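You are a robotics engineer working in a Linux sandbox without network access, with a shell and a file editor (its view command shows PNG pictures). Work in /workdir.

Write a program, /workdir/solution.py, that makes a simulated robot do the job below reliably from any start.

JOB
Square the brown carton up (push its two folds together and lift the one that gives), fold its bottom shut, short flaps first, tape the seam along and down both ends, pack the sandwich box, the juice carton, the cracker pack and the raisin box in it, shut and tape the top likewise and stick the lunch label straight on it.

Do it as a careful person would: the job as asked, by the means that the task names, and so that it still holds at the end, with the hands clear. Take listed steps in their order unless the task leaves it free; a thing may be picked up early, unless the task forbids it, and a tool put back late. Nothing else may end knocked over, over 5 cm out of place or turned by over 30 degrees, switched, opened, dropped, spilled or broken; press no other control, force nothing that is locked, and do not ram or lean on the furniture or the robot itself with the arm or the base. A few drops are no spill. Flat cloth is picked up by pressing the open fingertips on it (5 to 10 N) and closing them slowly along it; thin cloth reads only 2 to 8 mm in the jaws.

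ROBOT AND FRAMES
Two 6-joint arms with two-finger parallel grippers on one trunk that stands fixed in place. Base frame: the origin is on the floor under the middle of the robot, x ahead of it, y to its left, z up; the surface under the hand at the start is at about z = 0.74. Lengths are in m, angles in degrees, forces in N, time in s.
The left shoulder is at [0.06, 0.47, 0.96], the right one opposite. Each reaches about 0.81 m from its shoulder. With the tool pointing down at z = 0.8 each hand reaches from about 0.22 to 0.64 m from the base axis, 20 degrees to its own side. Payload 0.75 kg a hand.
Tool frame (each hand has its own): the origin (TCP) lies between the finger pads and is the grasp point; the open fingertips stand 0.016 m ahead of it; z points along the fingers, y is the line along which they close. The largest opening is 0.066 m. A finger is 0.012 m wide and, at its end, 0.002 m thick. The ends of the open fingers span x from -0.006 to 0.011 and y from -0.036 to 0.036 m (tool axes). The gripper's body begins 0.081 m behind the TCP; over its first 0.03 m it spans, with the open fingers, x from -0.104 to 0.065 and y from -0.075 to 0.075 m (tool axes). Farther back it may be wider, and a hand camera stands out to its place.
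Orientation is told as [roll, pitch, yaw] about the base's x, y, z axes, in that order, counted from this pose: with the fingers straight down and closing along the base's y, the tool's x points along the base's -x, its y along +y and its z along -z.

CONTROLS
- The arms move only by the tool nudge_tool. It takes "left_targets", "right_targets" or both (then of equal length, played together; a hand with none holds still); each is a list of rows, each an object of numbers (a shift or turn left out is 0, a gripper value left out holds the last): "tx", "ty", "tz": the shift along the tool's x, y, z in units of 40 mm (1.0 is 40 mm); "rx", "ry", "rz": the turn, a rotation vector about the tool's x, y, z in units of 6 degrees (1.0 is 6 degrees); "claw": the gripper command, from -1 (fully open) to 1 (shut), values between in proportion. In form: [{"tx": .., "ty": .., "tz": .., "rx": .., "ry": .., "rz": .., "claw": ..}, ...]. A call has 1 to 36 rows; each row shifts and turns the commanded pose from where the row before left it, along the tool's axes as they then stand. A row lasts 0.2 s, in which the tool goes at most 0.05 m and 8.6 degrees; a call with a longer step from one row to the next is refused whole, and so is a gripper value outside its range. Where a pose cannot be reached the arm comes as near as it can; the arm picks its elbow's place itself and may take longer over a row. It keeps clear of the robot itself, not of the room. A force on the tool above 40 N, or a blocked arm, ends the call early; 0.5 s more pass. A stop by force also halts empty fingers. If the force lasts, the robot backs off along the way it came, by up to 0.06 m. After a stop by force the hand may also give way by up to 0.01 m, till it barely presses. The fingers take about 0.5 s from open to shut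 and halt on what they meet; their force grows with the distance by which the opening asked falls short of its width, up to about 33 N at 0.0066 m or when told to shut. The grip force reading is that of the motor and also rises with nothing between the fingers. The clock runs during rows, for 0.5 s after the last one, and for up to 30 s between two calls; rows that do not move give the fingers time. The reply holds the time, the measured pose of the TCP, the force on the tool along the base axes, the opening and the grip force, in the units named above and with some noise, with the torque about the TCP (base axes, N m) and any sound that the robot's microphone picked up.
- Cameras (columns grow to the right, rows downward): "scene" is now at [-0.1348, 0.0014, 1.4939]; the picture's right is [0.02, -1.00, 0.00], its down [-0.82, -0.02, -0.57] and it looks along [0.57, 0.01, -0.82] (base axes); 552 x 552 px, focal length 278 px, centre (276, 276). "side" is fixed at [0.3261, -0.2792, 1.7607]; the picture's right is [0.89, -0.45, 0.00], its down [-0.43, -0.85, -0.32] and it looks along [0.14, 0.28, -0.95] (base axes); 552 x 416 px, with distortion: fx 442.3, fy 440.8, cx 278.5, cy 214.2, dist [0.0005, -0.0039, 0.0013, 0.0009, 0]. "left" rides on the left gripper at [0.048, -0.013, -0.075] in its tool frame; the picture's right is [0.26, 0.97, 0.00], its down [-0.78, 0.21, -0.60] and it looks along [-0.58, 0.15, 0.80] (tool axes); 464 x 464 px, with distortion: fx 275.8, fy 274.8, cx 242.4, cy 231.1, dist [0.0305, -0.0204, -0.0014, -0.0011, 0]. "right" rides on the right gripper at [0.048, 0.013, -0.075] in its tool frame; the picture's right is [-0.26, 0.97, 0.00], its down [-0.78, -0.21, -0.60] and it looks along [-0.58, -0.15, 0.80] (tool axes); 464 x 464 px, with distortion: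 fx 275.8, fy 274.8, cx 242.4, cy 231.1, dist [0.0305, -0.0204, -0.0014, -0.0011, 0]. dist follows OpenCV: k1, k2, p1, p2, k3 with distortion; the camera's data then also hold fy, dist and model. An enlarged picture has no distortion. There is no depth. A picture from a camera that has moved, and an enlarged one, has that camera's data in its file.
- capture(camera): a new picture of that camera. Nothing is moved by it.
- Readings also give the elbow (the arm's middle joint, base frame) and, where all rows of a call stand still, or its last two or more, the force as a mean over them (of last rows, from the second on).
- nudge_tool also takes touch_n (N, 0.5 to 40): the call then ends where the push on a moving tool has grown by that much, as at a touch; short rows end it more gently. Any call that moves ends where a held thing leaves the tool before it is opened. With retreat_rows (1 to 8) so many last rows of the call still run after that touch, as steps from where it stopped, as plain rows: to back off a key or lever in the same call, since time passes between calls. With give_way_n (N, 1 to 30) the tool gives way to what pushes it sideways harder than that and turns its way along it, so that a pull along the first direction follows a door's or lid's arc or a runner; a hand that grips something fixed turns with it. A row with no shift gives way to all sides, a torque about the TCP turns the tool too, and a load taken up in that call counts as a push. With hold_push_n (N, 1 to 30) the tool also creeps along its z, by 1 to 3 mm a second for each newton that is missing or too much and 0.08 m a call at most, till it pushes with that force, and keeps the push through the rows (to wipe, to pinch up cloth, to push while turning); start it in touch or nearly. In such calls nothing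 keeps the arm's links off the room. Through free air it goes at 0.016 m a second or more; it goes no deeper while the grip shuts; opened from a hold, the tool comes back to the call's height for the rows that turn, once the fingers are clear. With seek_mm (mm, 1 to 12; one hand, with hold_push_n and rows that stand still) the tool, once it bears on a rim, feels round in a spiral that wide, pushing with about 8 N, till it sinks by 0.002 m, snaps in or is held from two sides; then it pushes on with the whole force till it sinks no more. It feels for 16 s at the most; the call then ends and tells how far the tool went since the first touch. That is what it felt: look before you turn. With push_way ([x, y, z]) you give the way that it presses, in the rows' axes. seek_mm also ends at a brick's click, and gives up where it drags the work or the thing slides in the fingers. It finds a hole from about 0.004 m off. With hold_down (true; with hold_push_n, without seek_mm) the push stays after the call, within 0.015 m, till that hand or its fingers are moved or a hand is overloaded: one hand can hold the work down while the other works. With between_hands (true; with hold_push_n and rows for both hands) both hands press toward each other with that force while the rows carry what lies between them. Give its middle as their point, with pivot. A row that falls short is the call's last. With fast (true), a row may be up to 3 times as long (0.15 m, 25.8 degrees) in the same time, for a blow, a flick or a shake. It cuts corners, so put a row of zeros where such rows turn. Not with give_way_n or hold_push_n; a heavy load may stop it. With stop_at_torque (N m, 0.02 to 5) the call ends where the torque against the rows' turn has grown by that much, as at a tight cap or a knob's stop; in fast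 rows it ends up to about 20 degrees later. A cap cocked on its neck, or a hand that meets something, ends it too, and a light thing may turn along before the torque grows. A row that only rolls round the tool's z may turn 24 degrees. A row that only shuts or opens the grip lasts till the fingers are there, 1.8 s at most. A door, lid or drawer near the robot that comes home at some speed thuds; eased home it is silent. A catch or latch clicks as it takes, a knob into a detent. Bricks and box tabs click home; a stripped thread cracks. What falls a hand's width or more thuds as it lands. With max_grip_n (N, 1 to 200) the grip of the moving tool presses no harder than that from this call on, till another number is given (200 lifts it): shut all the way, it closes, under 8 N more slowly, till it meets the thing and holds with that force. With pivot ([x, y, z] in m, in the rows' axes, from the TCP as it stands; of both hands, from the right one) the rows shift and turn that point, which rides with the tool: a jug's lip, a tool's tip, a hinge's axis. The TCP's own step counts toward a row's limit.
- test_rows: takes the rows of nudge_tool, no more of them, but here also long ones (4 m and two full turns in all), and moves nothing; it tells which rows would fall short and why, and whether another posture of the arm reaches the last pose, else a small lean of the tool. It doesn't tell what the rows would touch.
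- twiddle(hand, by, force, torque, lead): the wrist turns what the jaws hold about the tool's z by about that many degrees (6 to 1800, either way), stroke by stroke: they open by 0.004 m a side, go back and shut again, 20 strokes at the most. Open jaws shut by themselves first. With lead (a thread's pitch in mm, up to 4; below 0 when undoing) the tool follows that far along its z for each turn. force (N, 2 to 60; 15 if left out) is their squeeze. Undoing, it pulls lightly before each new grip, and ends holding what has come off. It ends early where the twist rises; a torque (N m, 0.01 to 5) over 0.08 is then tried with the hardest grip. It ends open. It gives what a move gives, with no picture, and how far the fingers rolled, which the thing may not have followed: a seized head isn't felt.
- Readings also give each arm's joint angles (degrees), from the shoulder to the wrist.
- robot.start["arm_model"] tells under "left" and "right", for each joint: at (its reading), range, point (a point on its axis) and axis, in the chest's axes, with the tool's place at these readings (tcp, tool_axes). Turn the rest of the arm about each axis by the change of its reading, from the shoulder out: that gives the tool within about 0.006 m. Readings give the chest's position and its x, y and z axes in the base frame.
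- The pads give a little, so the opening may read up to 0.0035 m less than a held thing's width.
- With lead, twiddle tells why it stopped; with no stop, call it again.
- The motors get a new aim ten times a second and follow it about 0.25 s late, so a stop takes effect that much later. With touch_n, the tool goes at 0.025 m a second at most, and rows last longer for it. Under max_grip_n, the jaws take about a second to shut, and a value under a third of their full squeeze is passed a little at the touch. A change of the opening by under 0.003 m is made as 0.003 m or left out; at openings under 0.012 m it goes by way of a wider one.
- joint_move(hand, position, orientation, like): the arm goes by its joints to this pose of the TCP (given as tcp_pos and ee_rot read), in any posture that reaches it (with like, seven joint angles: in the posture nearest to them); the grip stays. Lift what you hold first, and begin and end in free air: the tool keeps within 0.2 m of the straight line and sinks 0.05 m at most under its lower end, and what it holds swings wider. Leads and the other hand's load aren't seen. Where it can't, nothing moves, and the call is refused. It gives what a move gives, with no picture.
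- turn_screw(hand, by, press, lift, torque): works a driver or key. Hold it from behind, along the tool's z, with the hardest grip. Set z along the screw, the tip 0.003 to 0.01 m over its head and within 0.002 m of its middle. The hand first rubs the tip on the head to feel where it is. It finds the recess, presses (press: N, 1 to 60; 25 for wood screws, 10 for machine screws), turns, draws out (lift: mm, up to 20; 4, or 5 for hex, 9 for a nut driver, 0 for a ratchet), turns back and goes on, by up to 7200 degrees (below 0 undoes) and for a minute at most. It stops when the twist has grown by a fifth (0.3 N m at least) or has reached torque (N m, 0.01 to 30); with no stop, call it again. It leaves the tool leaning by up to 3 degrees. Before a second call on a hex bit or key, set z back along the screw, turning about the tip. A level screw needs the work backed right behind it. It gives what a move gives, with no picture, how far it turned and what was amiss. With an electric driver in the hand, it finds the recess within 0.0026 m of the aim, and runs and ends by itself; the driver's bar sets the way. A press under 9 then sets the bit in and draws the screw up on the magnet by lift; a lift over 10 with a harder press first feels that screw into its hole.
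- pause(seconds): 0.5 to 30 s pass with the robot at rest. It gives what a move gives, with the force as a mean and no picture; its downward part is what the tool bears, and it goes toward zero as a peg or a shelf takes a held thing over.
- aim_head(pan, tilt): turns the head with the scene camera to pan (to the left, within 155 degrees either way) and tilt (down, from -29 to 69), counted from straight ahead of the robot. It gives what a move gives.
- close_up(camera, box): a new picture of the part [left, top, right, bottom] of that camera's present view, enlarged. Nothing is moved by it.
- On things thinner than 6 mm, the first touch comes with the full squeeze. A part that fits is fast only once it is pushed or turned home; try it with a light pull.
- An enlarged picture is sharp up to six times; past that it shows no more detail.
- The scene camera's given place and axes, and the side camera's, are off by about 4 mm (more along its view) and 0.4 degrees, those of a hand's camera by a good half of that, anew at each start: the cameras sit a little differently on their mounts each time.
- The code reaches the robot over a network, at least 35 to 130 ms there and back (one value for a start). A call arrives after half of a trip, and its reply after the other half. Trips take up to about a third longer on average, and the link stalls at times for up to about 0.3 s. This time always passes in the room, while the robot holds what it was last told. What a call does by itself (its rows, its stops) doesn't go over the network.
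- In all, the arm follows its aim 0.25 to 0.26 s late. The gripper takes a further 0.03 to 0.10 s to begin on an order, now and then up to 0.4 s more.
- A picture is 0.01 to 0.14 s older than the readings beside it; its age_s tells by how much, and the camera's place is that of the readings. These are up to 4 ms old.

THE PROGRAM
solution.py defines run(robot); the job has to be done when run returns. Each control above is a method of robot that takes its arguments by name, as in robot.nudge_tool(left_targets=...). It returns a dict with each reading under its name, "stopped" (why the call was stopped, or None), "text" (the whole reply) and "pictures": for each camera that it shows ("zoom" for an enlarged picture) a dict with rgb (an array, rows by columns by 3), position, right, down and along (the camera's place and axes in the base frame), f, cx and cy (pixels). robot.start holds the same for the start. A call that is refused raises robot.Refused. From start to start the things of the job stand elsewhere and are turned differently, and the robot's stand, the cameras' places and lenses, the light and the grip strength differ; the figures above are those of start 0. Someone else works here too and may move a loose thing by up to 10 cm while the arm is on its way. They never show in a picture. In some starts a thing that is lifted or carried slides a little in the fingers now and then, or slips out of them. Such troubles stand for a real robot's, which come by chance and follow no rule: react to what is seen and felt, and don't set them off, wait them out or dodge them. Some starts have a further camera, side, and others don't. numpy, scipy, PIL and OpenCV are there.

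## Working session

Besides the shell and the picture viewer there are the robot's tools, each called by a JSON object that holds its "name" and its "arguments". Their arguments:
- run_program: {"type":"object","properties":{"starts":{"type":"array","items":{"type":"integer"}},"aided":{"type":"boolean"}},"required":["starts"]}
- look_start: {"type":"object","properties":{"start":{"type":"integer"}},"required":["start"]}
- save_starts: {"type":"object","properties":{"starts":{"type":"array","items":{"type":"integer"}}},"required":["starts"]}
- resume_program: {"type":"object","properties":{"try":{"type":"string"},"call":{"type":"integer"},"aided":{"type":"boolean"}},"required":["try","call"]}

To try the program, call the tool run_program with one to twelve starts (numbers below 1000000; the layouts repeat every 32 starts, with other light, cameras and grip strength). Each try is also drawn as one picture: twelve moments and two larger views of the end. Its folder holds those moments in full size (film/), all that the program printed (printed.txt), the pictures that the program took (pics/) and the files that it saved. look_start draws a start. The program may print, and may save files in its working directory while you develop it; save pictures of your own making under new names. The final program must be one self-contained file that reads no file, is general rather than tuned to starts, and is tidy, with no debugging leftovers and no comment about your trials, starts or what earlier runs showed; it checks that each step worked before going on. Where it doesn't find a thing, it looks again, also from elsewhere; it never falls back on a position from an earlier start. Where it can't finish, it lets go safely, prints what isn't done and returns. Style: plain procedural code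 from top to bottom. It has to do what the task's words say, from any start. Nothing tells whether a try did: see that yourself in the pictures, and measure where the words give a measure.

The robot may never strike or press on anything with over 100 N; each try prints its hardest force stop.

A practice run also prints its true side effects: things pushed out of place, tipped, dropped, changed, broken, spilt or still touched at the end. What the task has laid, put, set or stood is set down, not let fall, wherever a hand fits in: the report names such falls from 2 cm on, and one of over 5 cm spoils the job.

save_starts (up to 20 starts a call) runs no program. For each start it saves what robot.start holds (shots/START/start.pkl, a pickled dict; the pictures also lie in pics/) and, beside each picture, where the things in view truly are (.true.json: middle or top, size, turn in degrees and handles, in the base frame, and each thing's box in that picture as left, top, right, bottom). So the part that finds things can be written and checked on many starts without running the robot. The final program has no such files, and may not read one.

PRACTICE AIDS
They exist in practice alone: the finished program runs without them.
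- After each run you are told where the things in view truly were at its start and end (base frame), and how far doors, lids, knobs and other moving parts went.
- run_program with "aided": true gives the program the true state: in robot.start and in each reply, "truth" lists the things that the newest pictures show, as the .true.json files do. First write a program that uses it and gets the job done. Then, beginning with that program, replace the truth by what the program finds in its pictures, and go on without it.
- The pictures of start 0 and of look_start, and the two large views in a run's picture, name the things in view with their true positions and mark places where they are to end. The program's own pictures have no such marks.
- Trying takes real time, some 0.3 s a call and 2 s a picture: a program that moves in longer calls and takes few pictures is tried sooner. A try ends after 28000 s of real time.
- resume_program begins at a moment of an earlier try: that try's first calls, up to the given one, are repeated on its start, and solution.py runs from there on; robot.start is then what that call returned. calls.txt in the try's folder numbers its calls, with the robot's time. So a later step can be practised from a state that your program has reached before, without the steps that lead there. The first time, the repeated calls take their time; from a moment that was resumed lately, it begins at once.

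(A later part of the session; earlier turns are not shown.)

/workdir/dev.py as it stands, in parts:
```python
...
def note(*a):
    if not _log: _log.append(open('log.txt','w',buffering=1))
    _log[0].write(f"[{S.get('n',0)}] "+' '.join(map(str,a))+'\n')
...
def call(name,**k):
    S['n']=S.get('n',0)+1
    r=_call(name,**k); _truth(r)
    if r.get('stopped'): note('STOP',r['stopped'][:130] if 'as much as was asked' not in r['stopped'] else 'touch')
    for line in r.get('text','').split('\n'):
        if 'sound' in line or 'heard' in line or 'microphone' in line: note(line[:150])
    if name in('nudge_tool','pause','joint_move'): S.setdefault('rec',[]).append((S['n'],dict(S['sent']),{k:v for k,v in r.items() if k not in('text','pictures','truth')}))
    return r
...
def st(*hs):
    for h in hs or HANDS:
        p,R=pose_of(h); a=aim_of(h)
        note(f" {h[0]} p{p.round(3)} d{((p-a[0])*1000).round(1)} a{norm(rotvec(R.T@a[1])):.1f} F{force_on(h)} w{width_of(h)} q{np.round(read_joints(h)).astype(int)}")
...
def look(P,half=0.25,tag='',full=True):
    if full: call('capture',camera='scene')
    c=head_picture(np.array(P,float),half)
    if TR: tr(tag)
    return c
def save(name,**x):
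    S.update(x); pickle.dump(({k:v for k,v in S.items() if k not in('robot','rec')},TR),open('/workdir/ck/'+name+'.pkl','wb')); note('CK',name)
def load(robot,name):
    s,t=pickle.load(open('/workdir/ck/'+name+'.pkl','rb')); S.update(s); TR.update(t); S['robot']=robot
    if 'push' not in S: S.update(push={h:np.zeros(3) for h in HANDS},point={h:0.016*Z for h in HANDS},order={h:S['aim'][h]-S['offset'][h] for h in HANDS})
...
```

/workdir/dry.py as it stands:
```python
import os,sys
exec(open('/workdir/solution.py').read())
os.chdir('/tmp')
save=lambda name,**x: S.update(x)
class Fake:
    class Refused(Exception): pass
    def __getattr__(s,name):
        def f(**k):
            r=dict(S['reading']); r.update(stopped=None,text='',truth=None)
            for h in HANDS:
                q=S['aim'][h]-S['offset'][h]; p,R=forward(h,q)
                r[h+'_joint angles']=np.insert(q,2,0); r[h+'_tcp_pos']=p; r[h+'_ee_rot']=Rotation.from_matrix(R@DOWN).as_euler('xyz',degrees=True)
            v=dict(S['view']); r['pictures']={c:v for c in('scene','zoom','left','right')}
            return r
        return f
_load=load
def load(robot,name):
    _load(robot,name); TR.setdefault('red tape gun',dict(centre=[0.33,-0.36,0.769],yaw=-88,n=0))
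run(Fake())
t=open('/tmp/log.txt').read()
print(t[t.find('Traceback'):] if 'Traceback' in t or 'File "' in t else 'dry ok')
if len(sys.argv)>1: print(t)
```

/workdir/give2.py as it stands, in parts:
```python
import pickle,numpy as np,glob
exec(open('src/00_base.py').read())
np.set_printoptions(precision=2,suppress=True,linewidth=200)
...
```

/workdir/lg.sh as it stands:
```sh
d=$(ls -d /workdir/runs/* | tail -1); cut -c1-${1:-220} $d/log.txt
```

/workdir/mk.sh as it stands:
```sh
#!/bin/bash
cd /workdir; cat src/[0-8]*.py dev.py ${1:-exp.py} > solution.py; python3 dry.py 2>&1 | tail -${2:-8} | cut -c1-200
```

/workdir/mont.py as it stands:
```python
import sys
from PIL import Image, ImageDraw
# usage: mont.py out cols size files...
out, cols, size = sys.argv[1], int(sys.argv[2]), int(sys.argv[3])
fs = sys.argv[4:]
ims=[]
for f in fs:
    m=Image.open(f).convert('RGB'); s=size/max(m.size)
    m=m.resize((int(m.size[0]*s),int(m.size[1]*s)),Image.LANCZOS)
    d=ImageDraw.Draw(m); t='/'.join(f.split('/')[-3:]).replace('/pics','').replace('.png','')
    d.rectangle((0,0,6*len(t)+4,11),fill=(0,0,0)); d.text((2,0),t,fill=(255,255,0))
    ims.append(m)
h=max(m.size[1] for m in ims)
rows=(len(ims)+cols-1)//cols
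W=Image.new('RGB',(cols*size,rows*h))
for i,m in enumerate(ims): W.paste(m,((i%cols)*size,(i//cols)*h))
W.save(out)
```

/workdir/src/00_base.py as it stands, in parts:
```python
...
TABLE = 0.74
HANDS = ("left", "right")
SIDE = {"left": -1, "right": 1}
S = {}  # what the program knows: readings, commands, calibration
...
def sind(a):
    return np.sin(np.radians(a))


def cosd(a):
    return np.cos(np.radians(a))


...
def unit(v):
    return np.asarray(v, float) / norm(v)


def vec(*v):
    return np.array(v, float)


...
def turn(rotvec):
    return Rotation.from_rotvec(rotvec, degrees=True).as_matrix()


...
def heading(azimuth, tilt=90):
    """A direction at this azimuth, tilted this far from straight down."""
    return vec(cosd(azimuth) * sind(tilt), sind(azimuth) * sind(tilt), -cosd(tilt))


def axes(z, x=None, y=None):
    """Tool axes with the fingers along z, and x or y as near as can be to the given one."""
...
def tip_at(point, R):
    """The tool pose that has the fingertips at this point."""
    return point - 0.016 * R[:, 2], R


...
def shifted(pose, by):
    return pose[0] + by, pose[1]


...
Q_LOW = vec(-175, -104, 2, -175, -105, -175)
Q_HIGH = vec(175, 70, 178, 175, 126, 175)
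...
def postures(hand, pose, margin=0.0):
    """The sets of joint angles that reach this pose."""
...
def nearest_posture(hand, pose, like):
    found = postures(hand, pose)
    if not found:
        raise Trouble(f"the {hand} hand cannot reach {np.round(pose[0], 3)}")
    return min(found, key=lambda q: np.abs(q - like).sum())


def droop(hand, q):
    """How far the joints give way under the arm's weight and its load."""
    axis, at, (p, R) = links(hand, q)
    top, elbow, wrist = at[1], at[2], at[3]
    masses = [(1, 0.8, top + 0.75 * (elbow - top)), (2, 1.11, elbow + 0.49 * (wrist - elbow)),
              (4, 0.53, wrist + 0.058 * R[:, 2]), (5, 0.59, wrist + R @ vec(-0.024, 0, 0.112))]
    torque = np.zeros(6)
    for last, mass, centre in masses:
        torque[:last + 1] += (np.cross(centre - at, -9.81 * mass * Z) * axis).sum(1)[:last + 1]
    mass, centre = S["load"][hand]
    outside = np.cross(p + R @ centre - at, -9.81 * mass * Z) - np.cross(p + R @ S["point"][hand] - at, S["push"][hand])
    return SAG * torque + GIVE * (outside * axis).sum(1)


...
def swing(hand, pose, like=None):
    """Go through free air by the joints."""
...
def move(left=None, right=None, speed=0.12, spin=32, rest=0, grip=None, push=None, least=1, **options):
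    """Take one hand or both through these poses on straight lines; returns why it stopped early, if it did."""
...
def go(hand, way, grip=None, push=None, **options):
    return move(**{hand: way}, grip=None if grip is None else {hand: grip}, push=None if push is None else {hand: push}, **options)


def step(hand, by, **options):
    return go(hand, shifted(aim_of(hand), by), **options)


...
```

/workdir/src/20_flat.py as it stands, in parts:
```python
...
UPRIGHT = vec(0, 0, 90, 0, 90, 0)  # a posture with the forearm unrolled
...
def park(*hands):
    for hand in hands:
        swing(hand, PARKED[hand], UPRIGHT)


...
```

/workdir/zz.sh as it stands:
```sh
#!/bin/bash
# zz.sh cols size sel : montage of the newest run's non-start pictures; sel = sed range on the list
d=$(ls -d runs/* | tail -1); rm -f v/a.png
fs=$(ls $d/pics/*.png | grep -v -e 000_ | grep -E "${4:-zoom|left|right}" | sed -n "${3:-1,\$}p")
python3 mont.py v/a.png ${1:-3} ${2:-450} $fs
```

{"name": "resume_program", "arguments": {"try": "025_start13", "call": 81, "aided": true}}

```text
start 13: the program ran to its end; ended at 119 s after 19 calls; force stops 1, the hardest at 40 N; side effects: none; picture: runs/026_start13/film.png
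truly, at the start (base frame, m): brown carton middle [0.434, 0.088, 0.742], turned -79.0 degrees; sandwich box middle [0.519, 0.501, 0.764], turned 3.0 degrees; brown carton inside top [0.391, 0.079, 0.818], turned -79.0 degrees; juice carton middle [0.524, 0.423, 0.763], turned 3.0 degrees; cracker pack middle [0.527, 0.35, 0.758], turned 3.0 degrees; raisin box middle [0.531, 0.28, 0.755], turned 3.0 degrees; lunch label middle [0.506, -0.289, 0.815], turned -84.0 degrees; brown carton back bottom flap middle [0.375, -0.076, 0.751], turned to 0.0 degrees (shut 90.0, open 0.0); brown carton back wall middle [0.462, -0.06, 0.751], turned to 178.0 degrees (shut 90.0, open 0.0); brown carton front bottom flap middle [0.347, 0.071, 0.742], turned to 0.0 degrees (shut 90.0, open 0.0); brown carton left bottom flap middle [0.345, 0.102, 0.748], turned to 0.0 degrees (shut 90.0, open 0.0); brown carton left wall middle [0.429, 0.117, 0.748], turned to 2.0 degrees (shut 90.0, open 0.0); brown carton back top flap middle [0.549, -0.043, 0.751], turned to 0.0 degrees (shut 90.0, open 0.0); brown carton front top flap middle [0.522, 0.104, 0.742], turned to 0.0 degrees (shut 90.0, open 0.0); brown carton left top flap middle [0.512, 0.133, 0.748], turned to 0.0 degrees (shut 90.0, open 0.0); lunch tray middle [0.525, 0.393, 0.745], turned 3.0 degrees
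truly, at the end (base frame, m): brown carton middle [0.408, 0.006, 0.742], turned -91.0 degrees; sandwich box middle [0.519, 0.501, 0.764], turned 3.0 degrees; brown carton inside top [0.364, 0.006, 0.818], turned -91.0 degrees; juice carton middle [0.524, 0.423, 0.763], turned 3.0 degrees; cracker pack middle [0.527, 0.35, 0.758], turned 3.0 degrees; raisin box middle [0.531, 0.28, 0.755], turned 3.0 degrees; lunch label middle [0.506, -0.289, 0.815], turned -84.0 degrees; brown carton back wall middle [0.408, -0.046, 0.886], turned to 110.2 degrees (shut 90.0, open 0.0); brown carton right wall middle [0.407, -0.127, 0.813], turned to 69.8 degrees (shut 90.0, open 0.0); brown carton back bottom flap middle [0.319, -0.045, 0.886], turned to 0.0 degrees (shut 90.0, open 0.0); brown carton back top flap middle [0.497, -0.047, 0.886], turned to 0.0 degrees (shut 90.0, open 0.0); brown carton right bottom flap middle [0.322, -0.126, 0.813], turned to 0.0 degrees (shut 90.0, open 0.0); brown carton left wall middle [0.409, 0.087, 0.815], turned to 69.8 degrees (shut 90.0, open 0.0); brown carton front bottom flap middle [0.32, 0.006, 0.742], turned to 0.2 degrees (shut 90.0, open 0.0); brown carton front top flap middle [0.497, 0.005, 0.742], turned to 0.1 degrees (shut 90.0, open 0.0); brown carton left bottom flap middle [0.324, 0.087, 0.815], turned to 0.0 degrees (shut 90.0, open 0.0)
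truly, parts that move: brown carton back bottom flap turns from 90 (shut) to 0 (open) degrees: 0 at the start, 0 to 0 on the way, 0 at the end; brown carton back wall turns from 90 (shut) to 0 (open) degrees: 178 at the start, 49.7 to 178 on the way, 110.2 at the end; brown carton front bottom flap turns from 90 (shut) to 0 (open) degrees: 0 at the start, 0 to 0.2 on the way, 0.2 at the end; brown carton left bottom flap turns from 90 (shut) to 0 (open) degrees: 0 at the start, 0 to 0 on the way, 0 at the end; brown carton left wall turns from 90 (shut) to 0 (open) degrees: 2 at the start, 2 to 130.3 on the way, 69.8 at the end; brown carton back top flap turns from 90 (shut) to 0 (open) degrees: 0 at the start, 0 to 0 on the way, 0 at the end; brown carton front top flap turns from 90 (shut) to 0 (open) degrees: 0 at the start, 0 to 0.1 on the way, 0.1 at the end; brown carton left top flap turns from 90 (shut) to 0 (open) degrees: 0 at the start, 0 to 0 on the way, 0 at the end
```

```bash
cd /workdir; ./lg.sh; head -c 600 runs/025_start13/calls.txt; grep -c . runs/025_start13/calls.txt
```

```text
[83]  r p[0.406 0.014 0.878] d[ 1.6 -2.   1.5] a0.4 F[ -7.4 -12.9   1.7] w0.066 q[ 59  46  53 -12  67  66]
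[84] 130 c[0.405, -0.006, 0.742] y-91.0 t0 lw=130 rw=130
[85]  r p[ 0.4   -0.078  0.912] d[-3.   2.7  0.6] a0.6 F[ 6.5 10.7  3.2] w0.066 q[ 54  27  81 -12  58  62]
[86] back c[0.402, -0.009, 0.742] y-91.0 t0 lw=94 rw=94
[88] free c[0.402, -0.009, 0.742] y-91.0 t0 lw=76 rw=76
[88] CK c130
[91] on c[0.402, -0.009, 0.742] y-91.0 t0 lw=70 rw=70
[92]  r p[0.403 0.072 0.912] d[ 2.9 18.6 60.4] a7.6 F[ 2.   6.3 30.6] w0.0644 q[ 62  54  34 -13  72  66]
[93] 145 c[0.408, 0.006, 0.742] y-91.0 t0 lw=108 rw=108
[94] STOP stopped in row 2 (right hand): the force on the tool passed its limit at 40 N (the readings are from after the stop); the commande
[94]  r p[0.404 0.071 0.916] d[0.2 0.2 0. ] a0.1 F[ -9.2 -17.5  -2.2] w0.066 q[ 62  53  35 -14  71  66]
[95] back c[0.408, 0.006, 0.742] y-91.0 t0 lw=104 rw=104
[97] free c[0.408, 0.006, 0.742] y-91.0 t0 lw=71 rw=71
[97] CK c145
[100] on c[0.408, 0.006, 0.742] y-91.0 t0 lw=70 rw=70
[100] Traceback (most recent call last):
  File "solution.py", line 706, in run
    try: main(robot)
         ~~~~^^^^^^^
  File "solution.py", line 732, in main
    go('right',[R(K(a)) for a in np.linspace(th,top,8)[1:]],push=-1*u-3*Z,speed=0.07); st('right'); look(mid,0.26,top,False)
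    ~~^^^^^^^^^^^^^^^^^^^^^^^^^^^^^^^^^^^^^^^^^^^^^^^^^^^^^^^^^^^^^^^^^^^^^^^^^^^^^^^
  File "solution.py", line 325, in go
    return move(**{hand: way}, grip=None if grip is None else {hand: grip}, push=None if push is None else {hand: push}, **options)
  File "solution.py", line 281, in move
    joints[h].append(nearest_posture(h, pose, joints[h][-1]))
                     ~~~~~~~~~~~~~~~^^^^^^^^^^^^^^^^^^^^^^^^
  File "solution.py", line 166, in nearest_posture
    raise Trouble(f"the {hand} hand cannot reach {np.round(pose[0], 3)}")
<run_path>.Trouble: the right hand cannot reach [0.406 0.071 0.847]

1 1.4 s joint_move
2 3.5 s joint_move
3 4.7 s aim_head
4 4.7 s capture
5 4.7 s close_up
6 6.7 s joint_move
7 7.7 s pause
8 7.8 s capture
9 9.6 s joint_move
10 10.6 s pause
11 10.7 s capture
12 13.4 s joint_move
13 14.4 s pause
14 14.4 s capture
15 16.8 s joint_move
16 17.9 s pause
17 17.9 s capture
18 20.5 s joint_move
19 21.6 s pause
20 21.6 s capture
21 23.6 s joint_move
22 24.6 s pause
23 24.7 s capture
24 27.1 s joint_move
25 27.1 s close_up
26 29.1 s joint_move
27 30.1 s pause
28 30.2 s capture
29 32.0 s joint_move
30 33.0 s pause
31 33.0 s capture
32 35.8 s joint_move
33 36.8 s pause
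34 89
```

```bash
cd /workdir; cat > exp.py <<'E'
def frame():
    c=TR['brown carton']; u=heading(c['yaw']); return vec(c['centre'][0],c['centre'][1],TABLE),u,np.cross(Z,u)
def main(robot):
    load(robot,'c32'); O,u,w=vec(0.408,0.088,TABLE),-Y,X; B=O+0.105*u+0.004*Z; A=O-0.105*u+0.002*Z
    def ori(t,fw=0.15): return axes(unit(-Z*cosd(t)+u*sind(t)+fw*X),x=-w)
    TIP=vec(0.002,-0.033,0.016)
    def sl(a): return np.interp(a,(32,80),(0,0.13))*u
    def L(a,off=0): return tip_at(A+sl(a)+off+np.interp(a,(14,32,60),(0,0.005,0.01))*Z,ori(np.interp(a,(15,50,88),(20,22,43))))
    def K(a): return B+sl(a)+0.15*(cosd(a)*u+sind(a)*Z)
    def R(p,t=-24): return (p-ori(t)@TIP,ori(t))
    mid=O+0.07*Z+0.1*u
    an=(42,52,62,72,80,88); move([L(a) for a in an],[R(K(a)) for a in an],push={'left':2*u,'right':-2*u-4*Z},speed=0.06); look(mid,0.26,88,False)
    go('right',R(K(88),-18),push=-1.5*u-9*Z,least=3)
    go('left',L(88,-0.02*u+0.01*Z),push=0*Z); step('left',0.15*Z-0.05*u); park('left'); look(mid,0.26,'alone',False); save('c')
    go('right',[R(K(a),-18) for a in np.linspace(88,148,8)[1:]],push=-1*u-4*Z,speed=0.07); st('right'); look(mid,0.26,148,False)
    go('right',[R(K(a),-18) for a in np.linspace(148,88,8)[1:]],push=-4*Z,speed=0.07); st('right'); look(mid,0.26,'back',False)
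    step('right',0.02*Z,push=0*Z); look(mid,0.26,'free',False); S['point']['right']=0.016*Z
    step('right',0.06*Z+0.08*u); call('pause',seconds=5); look(mid,0.26,'free',False); save('d')
E
./mk.sh
```

```text
dry ok
```

{"name": "resume_program", "arguments": {"try": "025_start13", "call": 72, "aided": true}}

```text
start 13: the program ran to its end; ended at 112 s after 16 calls; force stops 0; side effects: none; picture: runs/027_start13/film.png
truly, at the start (base frame, m): brown carton middle [0.434, 0.088, 0.742], turned -79.0 degrees; sandwich box middle [0.519, 0.501, 0.764], turned 3.0 degrees; brown carton inside top [0.391, 0.079, 0.818], turned -79.0 degrees; juice carton middle [0.524, 0.423, 0.763], turned 3.0 degrees; cracker pack middle [0.527, 0.35, 0.758], turned 3.0 degrees; raisin box middle [0.531, 0.28, 0.755], turned 3.0 degrees; lunch label middle [0.506, -0.289, 0.815], turned -84.0 degrees; brown carton back bottom flap middle [0.375, -0.076, 0.751], turned to 0.0 degrees (shut 90.0, open 0.0); brown carton back wall middle [0.462, -0.06, 0.751], turned to 178.0 degrees (shut 90.0, open 0.0); brown carton front bottom flap middle [0.347, 0.071, 0.742], turned to 0.0 degrees (shut 90.0, open 0.0); brown carton left bottom flap middle [0.345, 0.102, 0.748], turned to 0.0 degrees (shut 90.0, open 0.0); brown carton left wall middle [0.429, 0.117, 0.748], turned to 2.0 degrees (shut 90.0, open 0.0); brown carton back top flap middle [0.549, -0.043, 0.751], turned to 0.0 degrees (shut 90.0, open 0.0); brown carton front top flap middle [0.522, 0.104, 0.742], turned to 0.0 degrees (shut 90.0, open 0.0); brown carton left top flap middle [0.512, 0.133, 0.748], turned to 0.0 degrees (shut 90.0, open 0.0); lunch tray middle [0.525, 0.393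, 0.745], turned 3.0 degrees
truly, at the end (base frame, m): brown carton middle [0.397, -0.079, 0.742], turned -90.0 degrees; sandwich box middle [0.519, 0.501, 0.764], turned 3.0 degrees; brown carton inside top [0.352, -0.079, 0.818], turned -90.0 degrees; juice carton middle [0.524, 0.423, 0.763], turned 3.0 degrees; cracker pack middle [0.527, 0.35, 0.758], turned 3.0 degrees; raisin box middle [0.531, 0.28, 0.755], turned 3.0 degrees; lunch label middle [0.506, -0.289, 0.815], turned -84.0 degrees; brown carton back wall middle [0.397, -0.1, 0.894], turned to 98.2 degrees (shut 90.0, open 0.0); brown carton back top flap middle [0.486, -0.099, 0.894], turned to 0.0 degrees (shut 90.0, open 0.0); brown carton back bottom flap middle [0.308, -0.101, 0.894], turned to 0.0 degrees (shut 90.0, open 0.0); brown carton right wall middle [0.398, -0.196, 0.818], turned to 81.8 degrees (shut 90.0, open 0.0); brown carton right top flap middle [0.482, -0.196, 0.817], turned to -0.0 degrees (shut 90.0, open 0.0); brown carton right bottom flap middle [0.313, -0.197, 0.818], turned to 0.6 degrees (shut 90.0, open 0.0); label feeder middle [0.532, -0.287, 0.777], turned -84.0 degrees; brown carton left wall middle [0.396, 0.017, 0.818], turned to 81.8 degrees (shut 90.0, open 0.0); brown carton left top flap middle [0.481, 0.018, 0.818], turned to 0.0 degrees (shut 90.0, open 0.0)
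truly, parts that move: brown carton back bottom flap turns from 90 (shut) to 0 (open) degrees: 0 at the start, 0 to 0 on the way, 0 at the end; brown carton back wall turns from 90 (shut) to 0 (open) degrees: 178 at the start, 45 to 178 on the way, 98.2 at the end; brown carton front bottom flap turns from 90 (shut) to 0 (open) degrees: 0 at the start, 0 to 1.3 on the way, 1.3 at the end; brown carton left bottom flap turns from 90 (shut) to 0 (open) degrees: 0 at the start, 0 to 0 on the way, 0 at the end; brown carton left wall turns from 90 (shut) to 0 (open) degrees: 2 at the start, 2 to 135.1 on the way, 81.8 at the end; brown carton back top flap turns from 90 (shut) to 0 (open) degrees: 0 at the start, 0 to 0 on the way, 0 at the end; brown carton front top flap turns from 90 (shut) to 0 (open) degrees: 0 at the start, 0 to 0.3 on the way, 0.3 at the end; brown carton left top flap turns from 90 (shut) to 0 (open) degrees: 0 at the start, 0 to 0 on the way, 0 at the end
```

```bash
cd /workdir; ./lg.sh; ./zz.sh 3 380 '1,6' zoom
```

```text
[74] 88 c[0.408, -0.038, 0.748] y-91.0 t3 lw=91 rw=91
[79] alone c[0.408, -0.037, 0.742] y-91.0 t0 lw=88 rw=88
[79] CK c
[80]  r p[0.419 0.008 0.877] d[11.2  1.  27.6] a2.8 F[-10.7 -16.5  23. ] w0.066 q[52 39 69  6 48 53]
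[81] 148 c[0.416, -0.014, 0.742] y-90.0 t0 lw=135 rw=135
[82]  r p[ 0.407 -0.126  0.914] d[-0.8 -0.1 -5.7] a0.8 F[ 9.   7.6 -0.6] w0.066 q[42 19 95 11 47 40]
[83] back c[0.398, -0.085, 0.742] y-89.0 t0 fbf=1 lw=107 rw=107
[85] free c[0.397, -0.079, 0.742] y-90.0 t0 lw=87 rw=87
[88] free c[0.397, -0.079, 0.742] y-90.0 t0 lw=82 rw=82
[88] CK d
```

```bash
cd /workdir
cat >> dev.py <<'E'
def audit(hand,poses,like=UPRIGHT,tag=''):
    qs=[]
    for p in poses:
        like=nearest_posture(hand,p,like); qs.append(like)
    qs=np.array(qs); note(tag,hand,'q0',qs[0].round(),'q1',qs[-1].round(),'minq5 %.0f'%np.abs(qs[:,4]).min(),'minq3 %.0f'%qs[:,2].min(),'jump %.0f'%(np.abs(np.diff(qs,axis=0)).max() if len(qs)>1 else 0))
E
cat > exp.py <<'E'
def frame():
    c=TR['brown carton']; u=heading(c['yaw']); return vec(c['centre'][0],c['centre'][1],TABLE),u,np.cross(Z,u)
def clamp_pose(hand,c,u,rho,gap,beta=38):
    s=-SIDE[hand]; r=turn(-u*rho)@Z; z=s*u*cosd(beta)-r*sind(beta)
    return tip_at(c-s*u*(0.109+gap),axes(z,x=-r))
def roll(c0,u0,c1,u1,r0,r1,top):
    def P(c,u,r,g): return [clamp_pose(h,c,u,r,g) for h in HANDS]
    way=[]
    for t in np.linspace(0,1,10):
        c=c0+(c1-c0)*t; c[2]=top; way.append(P(c,unit(u0+(u1-u0)*t),r0+(r1-r0)*t,0))
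    for k,h in enumerate(HANDS):
        audit(h,[p[k] for p in way]); swing(h,shifted(P(c0,u0,r0,0.03)[k],0.1*Z),UPRIGHT)
    move(*P(c0,u0,r0,0.02),grip={h:0.066 for h in HANDS})
    move(*P(c0,u0,r0,0),speed=0.04); move(*P(c0,u0,r0,0),push={'left':7*u0,'right':-7*u0},least=3); st(); look(c0,0.26,'clamped',False)
    move([p[0] for p in way],[p[1] for p in way],speed=0.08,push={'left':7*u1,'right':-7*u1}); st(); look(c0,0.26,'rolled',False)
    move(*P(c1,u1,r1,0),speed=0.05); look(c0,0.26,'down',False)
    move(*P(c1,u1,r1,0.025),push={h:0*Z for h in HANDS},speed=0.06)
def main(robot):
    load(robot,'c'); O,u,w=vec(0.408,0.088,TABLE),-Y,X; B=O+0.235*u+0.004*Z; mid=O+0.07*Z+0.1*u
    def ori(t,fw=0.15): return axes(unit(-Z*cosd(t)+u*sind(t)+fw*X),x=-w)
    TIP=vec(0.002,-0.033,0.016)
    def K(a): return B+0.15*(cosd(a)*u+sind(a)*Z)
    def R(p,t=-24): return (p-ori(t)@TIP,ori(t))
    go('right',[R(K(a),-18) for a in np.linspace(88,134,7)[1:]],push=-1*u-5*Z,speed=0.07); call('pause',seconds=20); st('right'); look(mid,0.26,135,False)
    go('right',[R(K(a),-18) for a in np.linspace(134,88,7)[1:]],push=-4*Z,speed=0.07); look(mid,0.26,'back',False)
    step('right',0.02*Z,push=0*Z); look(mid,0.26,'free',False); S['point']['right']=0.016*Z
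    step('right',0.06*Z+0.08*u); call('pause',seconds=5); look(mid,0.26,'free',False); save('d')
    O,u,w=frame(); th=TR['left wall']['now']; c0=O+0.078*Z+0.075*cosd(th)*u; c1=vec(0.41,-0.01,TABLE+0.128)
    roll(c0,u,c1,-Y,35,-55,TABLE+0.16)
    u=-Y; w=X; c=c1; rim=TABLE+0.174
    def F(h,phi,off=0.0055):
        s=-SIDE[h]; d=s*u*sind(phi)+Z*cosd(phi); n=-s*u*cosd(phi)+Z*sind(phi); t=np.interp(phi,(0,90,135),(35,27,22))
        return tip_at(vec(c[0]+0.012,c[1],rim)-s*u*0.105+0.06*d+off*n,ori(s*t,0.12))
    move(*[F(h,0,0.03) for h in HANDS],grip={h:0 for h in HANDS}); look(c,0.26,'stand'); save('e')
    for top in (90,140):
        an=np.arange(0,top+1,10); move(*[[F(h,a) for a in an] for h in HANDS],speed=0.07); st(); look(c,0.26,top,False)
        an=np.arange(top,-1,-10); move(*[[F(h,a,0.012) for a in an] for h in HANDS],speed=0.07); call('pause',seconds=3); look(c,0.26,'free',False)
    save('f')
E
./mk.sh; python3 dry.py v | grep q0
```

```text
dry ok
[89]  left q0 [ 28.  37.  83.  65.  73. -74.] q1 [ 40.  18. 129. -27. -38. -46.] minq5 28 minq3 83 jump 159
[90]  right q0 [ 20.  31.  96.  63.  75. -82.] q1 [ 37.  17. 131. -31. -40. -44.] minq5 31 minq3 96 jump 161
```

```bash
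cd /workdir; python3 - <<'E'
s=open('src/00_base.py').read()
s=s.replace('''def droop(hand, q):''','''def ease(hand, poses):
    """The posture from which the arm best follows these poses, and how many degrees it has to spare."""
    best = (None, -90)
    for first in postures(hand, poses[0]):
        way = [first]
        for pose in poses[1:]:
            way += sorted(postures(hand, pose), key=lambda q: np.abs(q - way[-1]).sum())[:1]
        if len(way) == len(poses):
            way = np.array(way)
            jump = np.abs(np.diff(way, axis=0)).max(initial=0)
            spare = min((way - Q_LOW).min(), (Q_HIGH - way).min(), np.abs(way[:, 4]).min() - 10, way[:, 2].min() - 20, 70 - jump)
            best = max(best, (first, min(spare, 25) - np.abs(way[:, [3, 5]]).mean() / 20), key=lambda b: b[1])
    return best


def droop(hand, q):''')
open('src/00_base.py','w').write(s)
s=open('exp.py').read()
s=s.replace("audit(h,[p[k] for p in way]); swing(h,shifted(P(c0,u0,r0,0.03)[k],0.1*Z),UPRIGHT)","ps=[shifted(P(c0,u0,r0,0.03)[k],0.1*Z),P(c0,u0,r0,0)[k]]+[p[k] for p in way]; q,sc=ease(h,ps); audit(h,ps,q,sc); swing(h,ps[0],q)")
s=s.replace("roll(c0,u,c1,-Y,35,-55,","roll(c0,u,c1,-Y,-40,50,")
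s=s.replace("    move(*[F(h,0,0.03) for h in HANDS],grip={h:0 for h in HANDS});","    for h in HANDS: step(h,0.1*Z,grip=0); swing(h,F(h,0,0.04),UPRIGHT); audit(h,[F(h,a) for a in range(0,141,10)])\n   ")
open('exp.py','w').write(s)
E
./mk.sh; python3 dry.py v | grep q0
```

```text
dry ok
[89] 13.381234995654598 left q0 [ 37.  13. 123. -59. -29.  -5.] q1 [  24.   41.   82. -113.  -83.  114.] minq5 27 minq3 82 jump 28
[90] 17.00050703418489 right q0 [ 26.   7. 134. -65. -36.  -6.] q1 [  22.   40.   84. -114.  -84.  112.] minq5 33 minq3 84 jump 25
[102]  left q0 [36. 14. 93. 31. 49. 23.] q1 [45. 30. 84. 14. 47. 38.] minq5 47 minq3 80 jump 3
[104]  right q0 [34. 12. 96. 32. 50. 20.] q1 [43. 28. 88. 15. 45. 36.] minq5 45 minq3 84 jump 3
```

{"name": "resume_program", "arguments": {"try": "027_start13", "call": 79, "aided": true}}

```text
start 13: the program ran to its end; ended at 181 s after 37 calls; force stops 1, the hardest at 40 N; side effects: none; picture: runs/028_start13/film.png
truly, at the start (base frame, m): brown carton middle [0.434, 0.088, 0.742], turned -79.0 degrees; sandwich box middle [0.519, 0.501, 0.764], turned 3.0 degrees; brown carton inside top [0.391, 0.079, 0.818], turned -79.0 degrees; juice carton middle [0.524, 0.423, 0.763], turned 3.0 degrees; cracker pack middle [0.527, 0.35, 0.758], turned 3.0 degrees; raisin box middle [0.531, 0.28, 0.755], turned 3.0 degrees; lunch label middle [0.506, -0.289, 0.815], turned -84.0 degrees; brown carton back bottom flap middle [0.375, -0.076, 0.751], turned to 0.0 degrees (shut 90.0, open 0.0); brown carton back wall middle [0.462, -0.06, 0.751], turned to 178.0 degrees (shut 90.0, open 0.0); brown carton front bottom flap middle [0.347, 0.071, 0.742], turned to 0.0 degrees (shut 90.0, open 0.0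); brown carton left bottom flap middle [0.345, 0.102, 0.748], turned to 0.0 degrees (shut 90.0, open 0.0); brown carton left wall middle [0.429, 0.117, 0.748], turned to 2.0 degrees (shut 90.0, open 0.0); brown carton back top flap middle [0.549, -0.043, 0.751], turned to 0.0 degrees (shut 90.0, open 0.0); brown carton front top flap middle [0.522, 0.104, 0.742], turned to 0.0 degrees (shut 90.0, open 0.0); brown carton left top flap middle [0.512, 0.133, 0.748], turned to 0.0 degrees (shut 90.0, open 0.0); lunch tray middle [0.525, 0.393, 0.745], turned 3.0 degrees
truly, at the end (base frame, m): brown carton middle [0.397, -0.037, 0.742], turned -90.0 degrees; sandwich box middle [0.519, 0.501, 0.764], turned 3.0 degrees; brown carton inside top [0.352, -0.037, 0.818], turned -90.0 degrees; juice carton middle [0.524, 0.423, 0.763], turned 3.0 degrees; cracker pack middle [0.527, 0.35, 0.758], turned 3.0 degrees; raisin box middle [0.531, 0.28, 0.755], turned 3.0 degrees; lunch label middle [0.506, -0.289, 0.815], turned -84.0 degrees; brown carton back wall middle [0.397, -0.032, 0.895], turned to 87.8 degrees (shut 90.0, open 0.0); brown carton back top flap middle [0.486, -0.032, 0.895], turned to 0.0 degrees (shut 90.0, open 0.0); brown carton right wall middle [0.396, -0.141, 0.819], turned to 92.2 degrees (shut 90.0, open 0.0); brown carton left wall middle [0.398, 0.072, 0.819], turned to 92.2 degrees (shut 90.0, open 0.0); brown carton back bottom flap middle [0.308, -0.031, 0.895], turned to 0.0 degrees (shut 90.0, open 0.0); brown carton right top flap middle [0.481, -0.142, 0.819], turned to 0.0 degrees (shut 90.0, open 0.0); brown carton left top flap middle [0.482, 0.072, 0.819], turned to -0.0 degrees (shut 90.0, open 0.0); brown carton right bottom flap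 middle [0.311, -0.141, 0.819], turned to 0.0 degrees (shut 90.0, open 0.0); brown carton left bottom flap middle [0.313, 0.073, 0.819], turned to -0.0 degrees (shut 90.0, open 0.0)
truly, parts that move: brown carton back bottom flap turns from 90 (shut) to 0 (open) degrees: 0 at the start, 0 to 0 on the way, 0 at the end; brown carton back wall turns from 90 (shut) to 0 (open) degrees: 178 at the start, 45 to 178 on the way, 87.8 at the end; brown carton front bottom flap turns from 90 (shut) to 0 (open) degrees: 0 at the start, 0 to 0.2 on the way, 0.2 at the end; brown carton left bottom flap turns from 90 (shut) to 0 (open) degrees: 0 at the start, 0 to 0 on the way, -0 at the end; brown carton left wall turns from 90 (shut) to 0 (open) degrees: 2 at the start, 2 to 135 on the way, 92.2 at the end; brown carton back top flap turns from 90 (shut) to 0 (open) degrees: 0 at the start, 0 to 0 on the way, 0 at the end; brown carton front top flap turns from 90 (shut) to 0 (open) degrees: 0 at the start, 0 to 1.2 on the way, 1.2 at the end; brown carton left top flap turns from 90 (shut) to 0 (open) degrees: 0 at the start, 0 to 0 on the way, -0 at the end
```

```bash
cd /workdir; ./lg.sh | grep -v q0; ./zz.sh 4 380 '5,$' zoom
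```

```text
[81]  r p[ 0.408 -0.015  0.877] d[ 0.4  1.  -0.7] a0.3 F[-4.4 -4.2  5.6] w0.066 q[51 36 74  7 49 52]
[82] 135 c[0.404, -0.038, 0.742] y-91.0 t0 lw=135 rw=135
[84] back c[0.401, -0.045, 0.742] y-90.0 t0 lw=93 rw=93
[86] free c[0.401, -0.045, 0.742] y-90.0 t0 lw=91 rw=91
[89] free c[0.401, -0.045, 0.742] y-90.0 t0 rw=91
[89] CK d
[94]  l p[0.395 0.079 0.826] d[0.7 0.2 0. ] a0.2 F[-2.3 10.4 -1.4] w0.0657 q[ 43  32 121 -36 -36 -30]
[94]  r p[ 0.394 -0.166  0.824] d[-0.3 -1.3 -1.1] a0.4 F[-4.5 -9.3 -2.2] w0.066 q[ 30  27 132 -42 -47 -28]
[95] clamped c[0.401, -0.04, 0.742] y-91.0 t0 lw=91 rw=91
[96]  l p[0.422 0.109 0.927] d[ 4.3 -3.  20.3] a2.6 F[-8.3 12.7 16.1] w0.0634 q[  25   40   81 -116  -83  115]
[96]  r p[ 0.416 -0.122  0.924] d[-1.3  9.5 17.9] a2.8 F[-7.  -5.8 11.9] w0.0647 q[  23   38   84 -111  -86  114]
[97] rolled c[0.397, -0.038, 0.742] y-90.0 t0 lw=105 rw=105
[98] STOP stopped in row 4 (left hand): the force on the tool passed its limit at 40 N (the readings are from after the stop); the commanded
[99] down c[0.398, -0.038, 0.744] y-90.0 t3 lw=107 rw=107
[106] stand c[0.397, -0.037, 0.742] y-90.0 t0 lw=92 rw=92
[106] CK e
[107]  l p[0.421 0.043 0.937] d[0.7 0.7 2.9] a0.6 F[-4.2  5.1  0.7] w0.0 q[46 27 81 14 50 39]
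[107]  r p[ 0.42  -0.063  0.934] d[ 0.4 -0.3 -0.1] a0.3 F[-6.4 -6.9  0.1] w0.0 q[44 24 84 21 46 37]
[108] 90 c[0.397, -0.037, 0.742] y-90.0 t0 lw=92 rw=92
[111] free c[0.397, -0.037, 0.742] y-90.0 t0 lw=92 rw=92
[112]  l p[0.421 0.046 0.913] d[  1.1 -11.9  26.7] a3.3 F[ 3.4 -6.3 19.5] w0.0 q[46 28 82 11 47 40]
[112]  r p[ 0.42  -0.063  0.911] d[ 0.1 15.6 25.1] a3.5 F[ 2.9  5.6 21.2] w0.0 q[45 26 86 18 43 39]
[113] 140 c[0.397, -0.037, 0.742] y-90.0 t0 lw=93 rw=93
[116] free c[0.397, -0.037, 0.742] y-90.0 t0 lw=92 rw=92
[116] CK f
```

View /workdir/v/a.png

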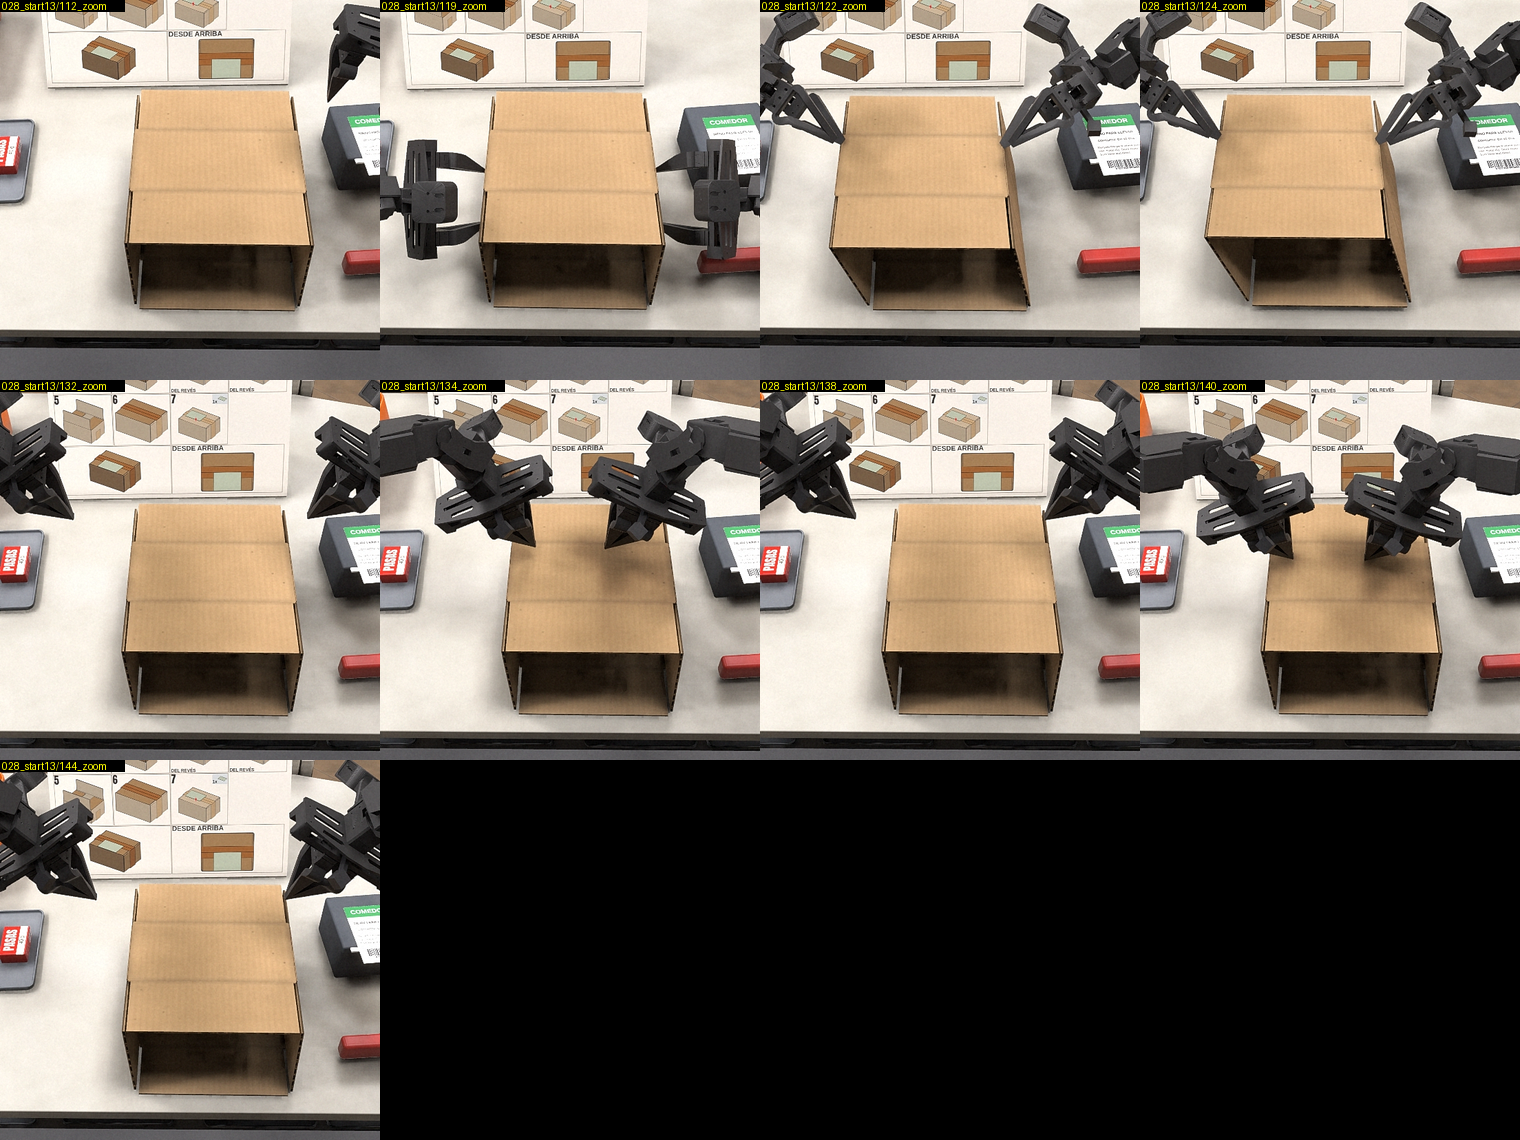

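```bash
cd /workdir
python3 - <<'E'
s=open('/workdir/exp.py').read()
s=s[:s.index('def roll(')]+'''
def main(robot):
    load(robot,'d'); O,u,w=frame(); c0=O+0.078*Z
    def P(c,u,r,g): return [clamp_pose(h,c,u,r,g) for h in HANDS]
    c1=vec(0.41,-0.01,TABLE+0.128)
    way=[P(c0+0.08*Z+(c1-c0)*vec(t,t,0),u,-40+90*t,0) for t in np.linspace(0,1,10)]
    for k,h in enumerate(HANDS):
        ps=[shifted(P(c0,u,-40,0.03)[k],0.1*Z),P(c0,u,-40,0)[k]]+[p[k] for p in way]; q,sc=ease(h,ps); swing(h,ps[0],q)
    move(*P(c0,u,-40,0.02),grip={h:0.066 for h in HANDS})
    move(*P(c0,u,-40,0),speed=0.04); move(*P(c0,u,-40,0),push={'left':9*u,'right':-9*u},least=3); st(); look(c0,0.26,'clamped',False); save('d1')
    for dz in (0.01,0.03,0.08):
        move(*P(c0+dz*Z,u,-40,0),speed=0.05); st(); look(c0,0.26,dz,False)
    for k in (3,6,9):
        move([p[0] for p in way[k-2:k+1]],[p[1] for p in way[k-2:k+1]],speed=0.08); st(); look(c0,0.26,k,False)
'''
open('/workdir/exp.py','w').write(s)
E
./mk.sh
```

```text
dry ok
```

{"name": "resume_program", "arguments": {"try": "028_start13", "call": 89, "aided": true}}

```text
start 13: the program ran to its end; ended at 150 s after 18 calls; force stops 0; side effects: lunch carton right is still touched; lunch carton back is still touched; picture: runs/029_start13/film.png
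truly, at the start (base frame, m): brown carton middle [0.434, 0.088, 0.742], turned -79.0 degrees; sandwich box middle [0.519, 0.501, 0.764], turned 3.0 degrees; brown carton inside top [0.391, 0.079, 0.818], turned -79.0 degrees; juice carton middle [0.524, 0.423, 0.763], turned 3.0 degrees; cracker pack middle [0.527, 0.35, 0.758], turned 3.0 degrees; raisin box middle [0.531, 0.28, 0.755], turned 3.0 degrees; lunch label middle [0.506, -0.289, 0.815], turned -84.0 degrees; brown carton back bottom flap middle [0.375, -0.076, 0.751], turned to 0.0 degrees (shut 90.0, open 0.0); brown carton back wall middle [0.462, -0.06, 0.751], turned to 178.0 degrees (shut 90.0, open 0.0); brown carton front bottom flap middle [0.347, 0.071, 0.742], turned to 0.0 degrees (shut 90.0, open 0.0); brown carton left bottom flap middle [0.345, 0.102, 0.748], turned to 0.0 degrees (shut 90.0, open 0.0); brown carton left wall middle [0.429, 0.117, 0.748], turned to 2.0 degrees (shut 90.0, open 0.0); brown carton back top flap middle [0.549, -0.043, 0.751], turned to 0.0 degrees (shut 90.0, open 0.0); brown carton front top flap middle [0.522, 0.104, 0.742], turned to 0.0 degrees (shut 90.0, open 0.0); brown carton left top flap middle [0.512, 0.133, 0.748], turned to 0.0 degrees (shut 90.0, open 0.0); lunch tray middle [0.525, 0.393, 0.745], turned 3.0 degrees
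truly, at the end (base frame, m): brown carton middle [0.397, -0.047, 0.742], turned -90.0 degrees; sandwich box middle [0.519, 0.501, 0.764], turned 3.0 degrees; juice carton middle [0.524, 0.423, 0.763], turned 3.0 degrees; cracker pack middle [0.527, 0.35, 0.758], turned 3.0 degrees; raisin box middle [0.531, 0.28, 0.755], turned 3.0 degrees; lunch label middle [0.506, -0.289, 0.815], turned -84.0 degrees; brown carton right wall middle [0.396, -0.13, 0.815], turned to 108.8 degrees (shut 90.0, open 0.0); brown carton left wall middle [0.398, 0.084, 0.814], turned to 108.8 degrees (shut 90.0, open 0.0); brown carton back wall middle [0.397, 0.001, 0.887], turned to 71.2 degrees (shut 90.0, open 0.0); brown carton right top flap middle [0.481, -0.131, 0.815], turned to 0.0 degrees (shut 90.0, open 0.0); brown carton left top flap middle [0.483, 0.083, 0.814], turned to -0.0 degrees (shut 90.0, open 0.0); brown carton back top flap middle [0.486, 0.0, 0.887], turned to 0.0 degrees (shut 90.0, open 0.0); brown carton right bottom flap middle [0.311, -0.129, 0.815], turned to 0.0 degrees (shut 90.0, open 0.0); brown carton left bottom flap middle [0.313, 0.084, 0.814], turned to -0.0 degrees (shut 90.0, open 0.0); brown carton back bottom flap middle [0.308, 0.002, 0.887], turned to 0.0 degrees (shut 90.0, open 0.0); brown carton front bottom flap middle [0.308, -0.047, 0.742], turned to 0.1 degrees (shut 90.0, open 0.0)
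truly, parts that move: brown carton back bottom flap turns from 90 (shut) to 0 (open) degrees: 0 at the start, 0 to 0 on the way, 0 at the end; brown carton back wall turns from 90 (shut) to 0 (open) degrees: 178 at the start, 45 to 178 on the way, 71.2 at the end; brown carton front bottom flap turns from 90 (shut) to 0 (open) degrees: 0 at the start, 0 to 0.2 on the way, 0.1 at the end; brown carton left bottom flap turns from 90 (shut) to 0 (open) degrees: 0 at the start, 0 to 0 on the way, -0 at the end; brown carton left wall turns from 90 (shut) to 0 (open) degrees: 2 at the start, 2 to 135 on the way, 108.8 at the end; brown carton back top flap turns from 90 (shut) to 0 (open) degrees: 0 at the start, 0 to 0 on the way, 0 at the end; brown carton front top flap turns from 90 (shut) to 0 (open) degrees: 0 at the start, 0 to 1.2 on the way, 1.2 at the end; brown carton left top flap turns from 90 (shut) to 0 (open) degrees: 0 at the start, 0 to 0 on the way, -0 at the end
```

```bash
cd /workdir; ./lg.sh | grep -v q0; ./zz.sh 4 330 '2,$' zoom
```

```text
[94]  l p[0.396 0.076 0.826] d[ 1.3 -0.4  0.6] a0.4 F[-0.2  9.9 -0.8] w0.0657 q[ 44  32 121 -35 -36 -30]
[94]  r p[ 0.396 -0.168  0.825] d[ 0.9 -1.4 -0.4] a0.3 F[ -3.5 -11.5  -0.9] w0.066 q[ 30  26 133 -42 -47 -29]
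[95] clamped c[0.401, -0.042, 0.742] y-90.0 t0 lw=91 rw=91
[95] CK d1
[96]  l p[0.396 0.076 0.834] d[ 1.7 -0.4 -1.2] a0.5 F[ 5.6  2.4 -8.4] w0.0657 q[ 44  30 121 -36 -35 -29]
[96]  r p[ 0.395 -0.168  0.834] d[ 0.6 -1.2 -1.1] a0.6 F[ 6.8 -5.7 -9.2] w0.066 q[ 30  25 133 -42 -46 -28]
[97] 0.01 c[0.4, -0.042, 0.742] y-90.0 t0 lw=91 rw=91
[98]  l p[0.396 0.076 0.854] d[ 1.  -0.4 -1.5] a0.4 F[ 6.6  2.8 -8.3] w0.0657 q[ 44  27 121 -39 -32 -26]
[98]  r p[ 0.396 -0.168  0.854] d[ 1.1 -1.4 -1.3] a0.5 F[ 7.8 -4.6 -8.3] w0.066 q[ 30  21 133 -45 -44 -24]
[99] 0.03 c[0.4, -0.041, 0.742] y-90.0 t0 lw=90 rw=90
[100]  l p[0.393 0.076 0.902] d[-1.3 -0.5 -3.4] a1.4 F[ 1.   9.8 -6.8] w0.0657 q[ 44  19 121 -49 -25 -15]
[100]  r p[ 0.394 -0.167  0.904] d[-0.9 -0.1 -1.4] a1.4 F[-0.9 -8.8 -7.1] w0.066 q[ 30  11 133 -55 -37 -12]
[101] 0.08 c[0.4, -0.041, 0.742] y-90.0 t0 lw=91 rw=91
[102]  l p[0.4   0.087 0.907] d[-2.  -1.6 -0.5] a1.4 F[-7.5 13.5  0.7] w0.0657 q[  36   21  110 -106  -36   59]
[102]  r p[ 0.401 -0.153  0.908] d[-1.6  2.  -0. ] a1.3 F[ -7.6 -12.3   2.9] w0.066 q[  27   15  117 -101  -44   53]
[103] 3 c[0.399, -0.047, 0.748] y-90.0 t3 lw=101 rw=101
[104]  l p[0.407 0.092 0.919] d[-3.  -8.  11.7] a1.9 F[-8.1 12.2  9.2] w0.065 q[  30   29   95 -118  -61   92]
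[104]  r p[ 0.41  -0.136  0.918] d[-0.3  7.2 10.6] a2.1 F[-7.  -7.4  7.7] w0.0657 q[  24   25  100 -114  -66   88]
[105] 6 c[0.397, -0.047, 0.742] y-90.0 t1 ftf=1 lw=102 rw=102
[106]  l p[0.422 0.11  0.923] d[ 4.7 -1.8 19. ] a2.5 F[-8.5 13.7 15.8] w0.0634 q[  24   40   81 -116  -83  115]
[106]  r p[ 0.418 -0.121  0.921] d[ 0.6 10.3 17.1] a3.2 F[-4.6 -5.7 11.5] w0.065 q[  23   39   84 -111  -86  113]
[107] 9 c[0.397, -0.047, 0.742] y-90.0 t0 ftf=1 lw=109 rw=109
```

```bash
cd /workdir; ./zz.sh 2 640 '1,4' zoom; ls runs/029_start13/film | head -20; ls shots/13/pics
```

```text
00_97s.png
01_97s.png
02_121s.png
03_121s.png
04_132s.png
05_132s.png
06_139s.png
07_139s.png
08_147s.png
09_147s.png
10_150s.png
11_150s.png
000_left.json
000_left.png
000_left.true.json
000_right.json
000_right.png
000_right.true.json
000_scene.json
000_scene.png
000_scene.true.json
000_side.json
000_side.png
000_side.true.json
```

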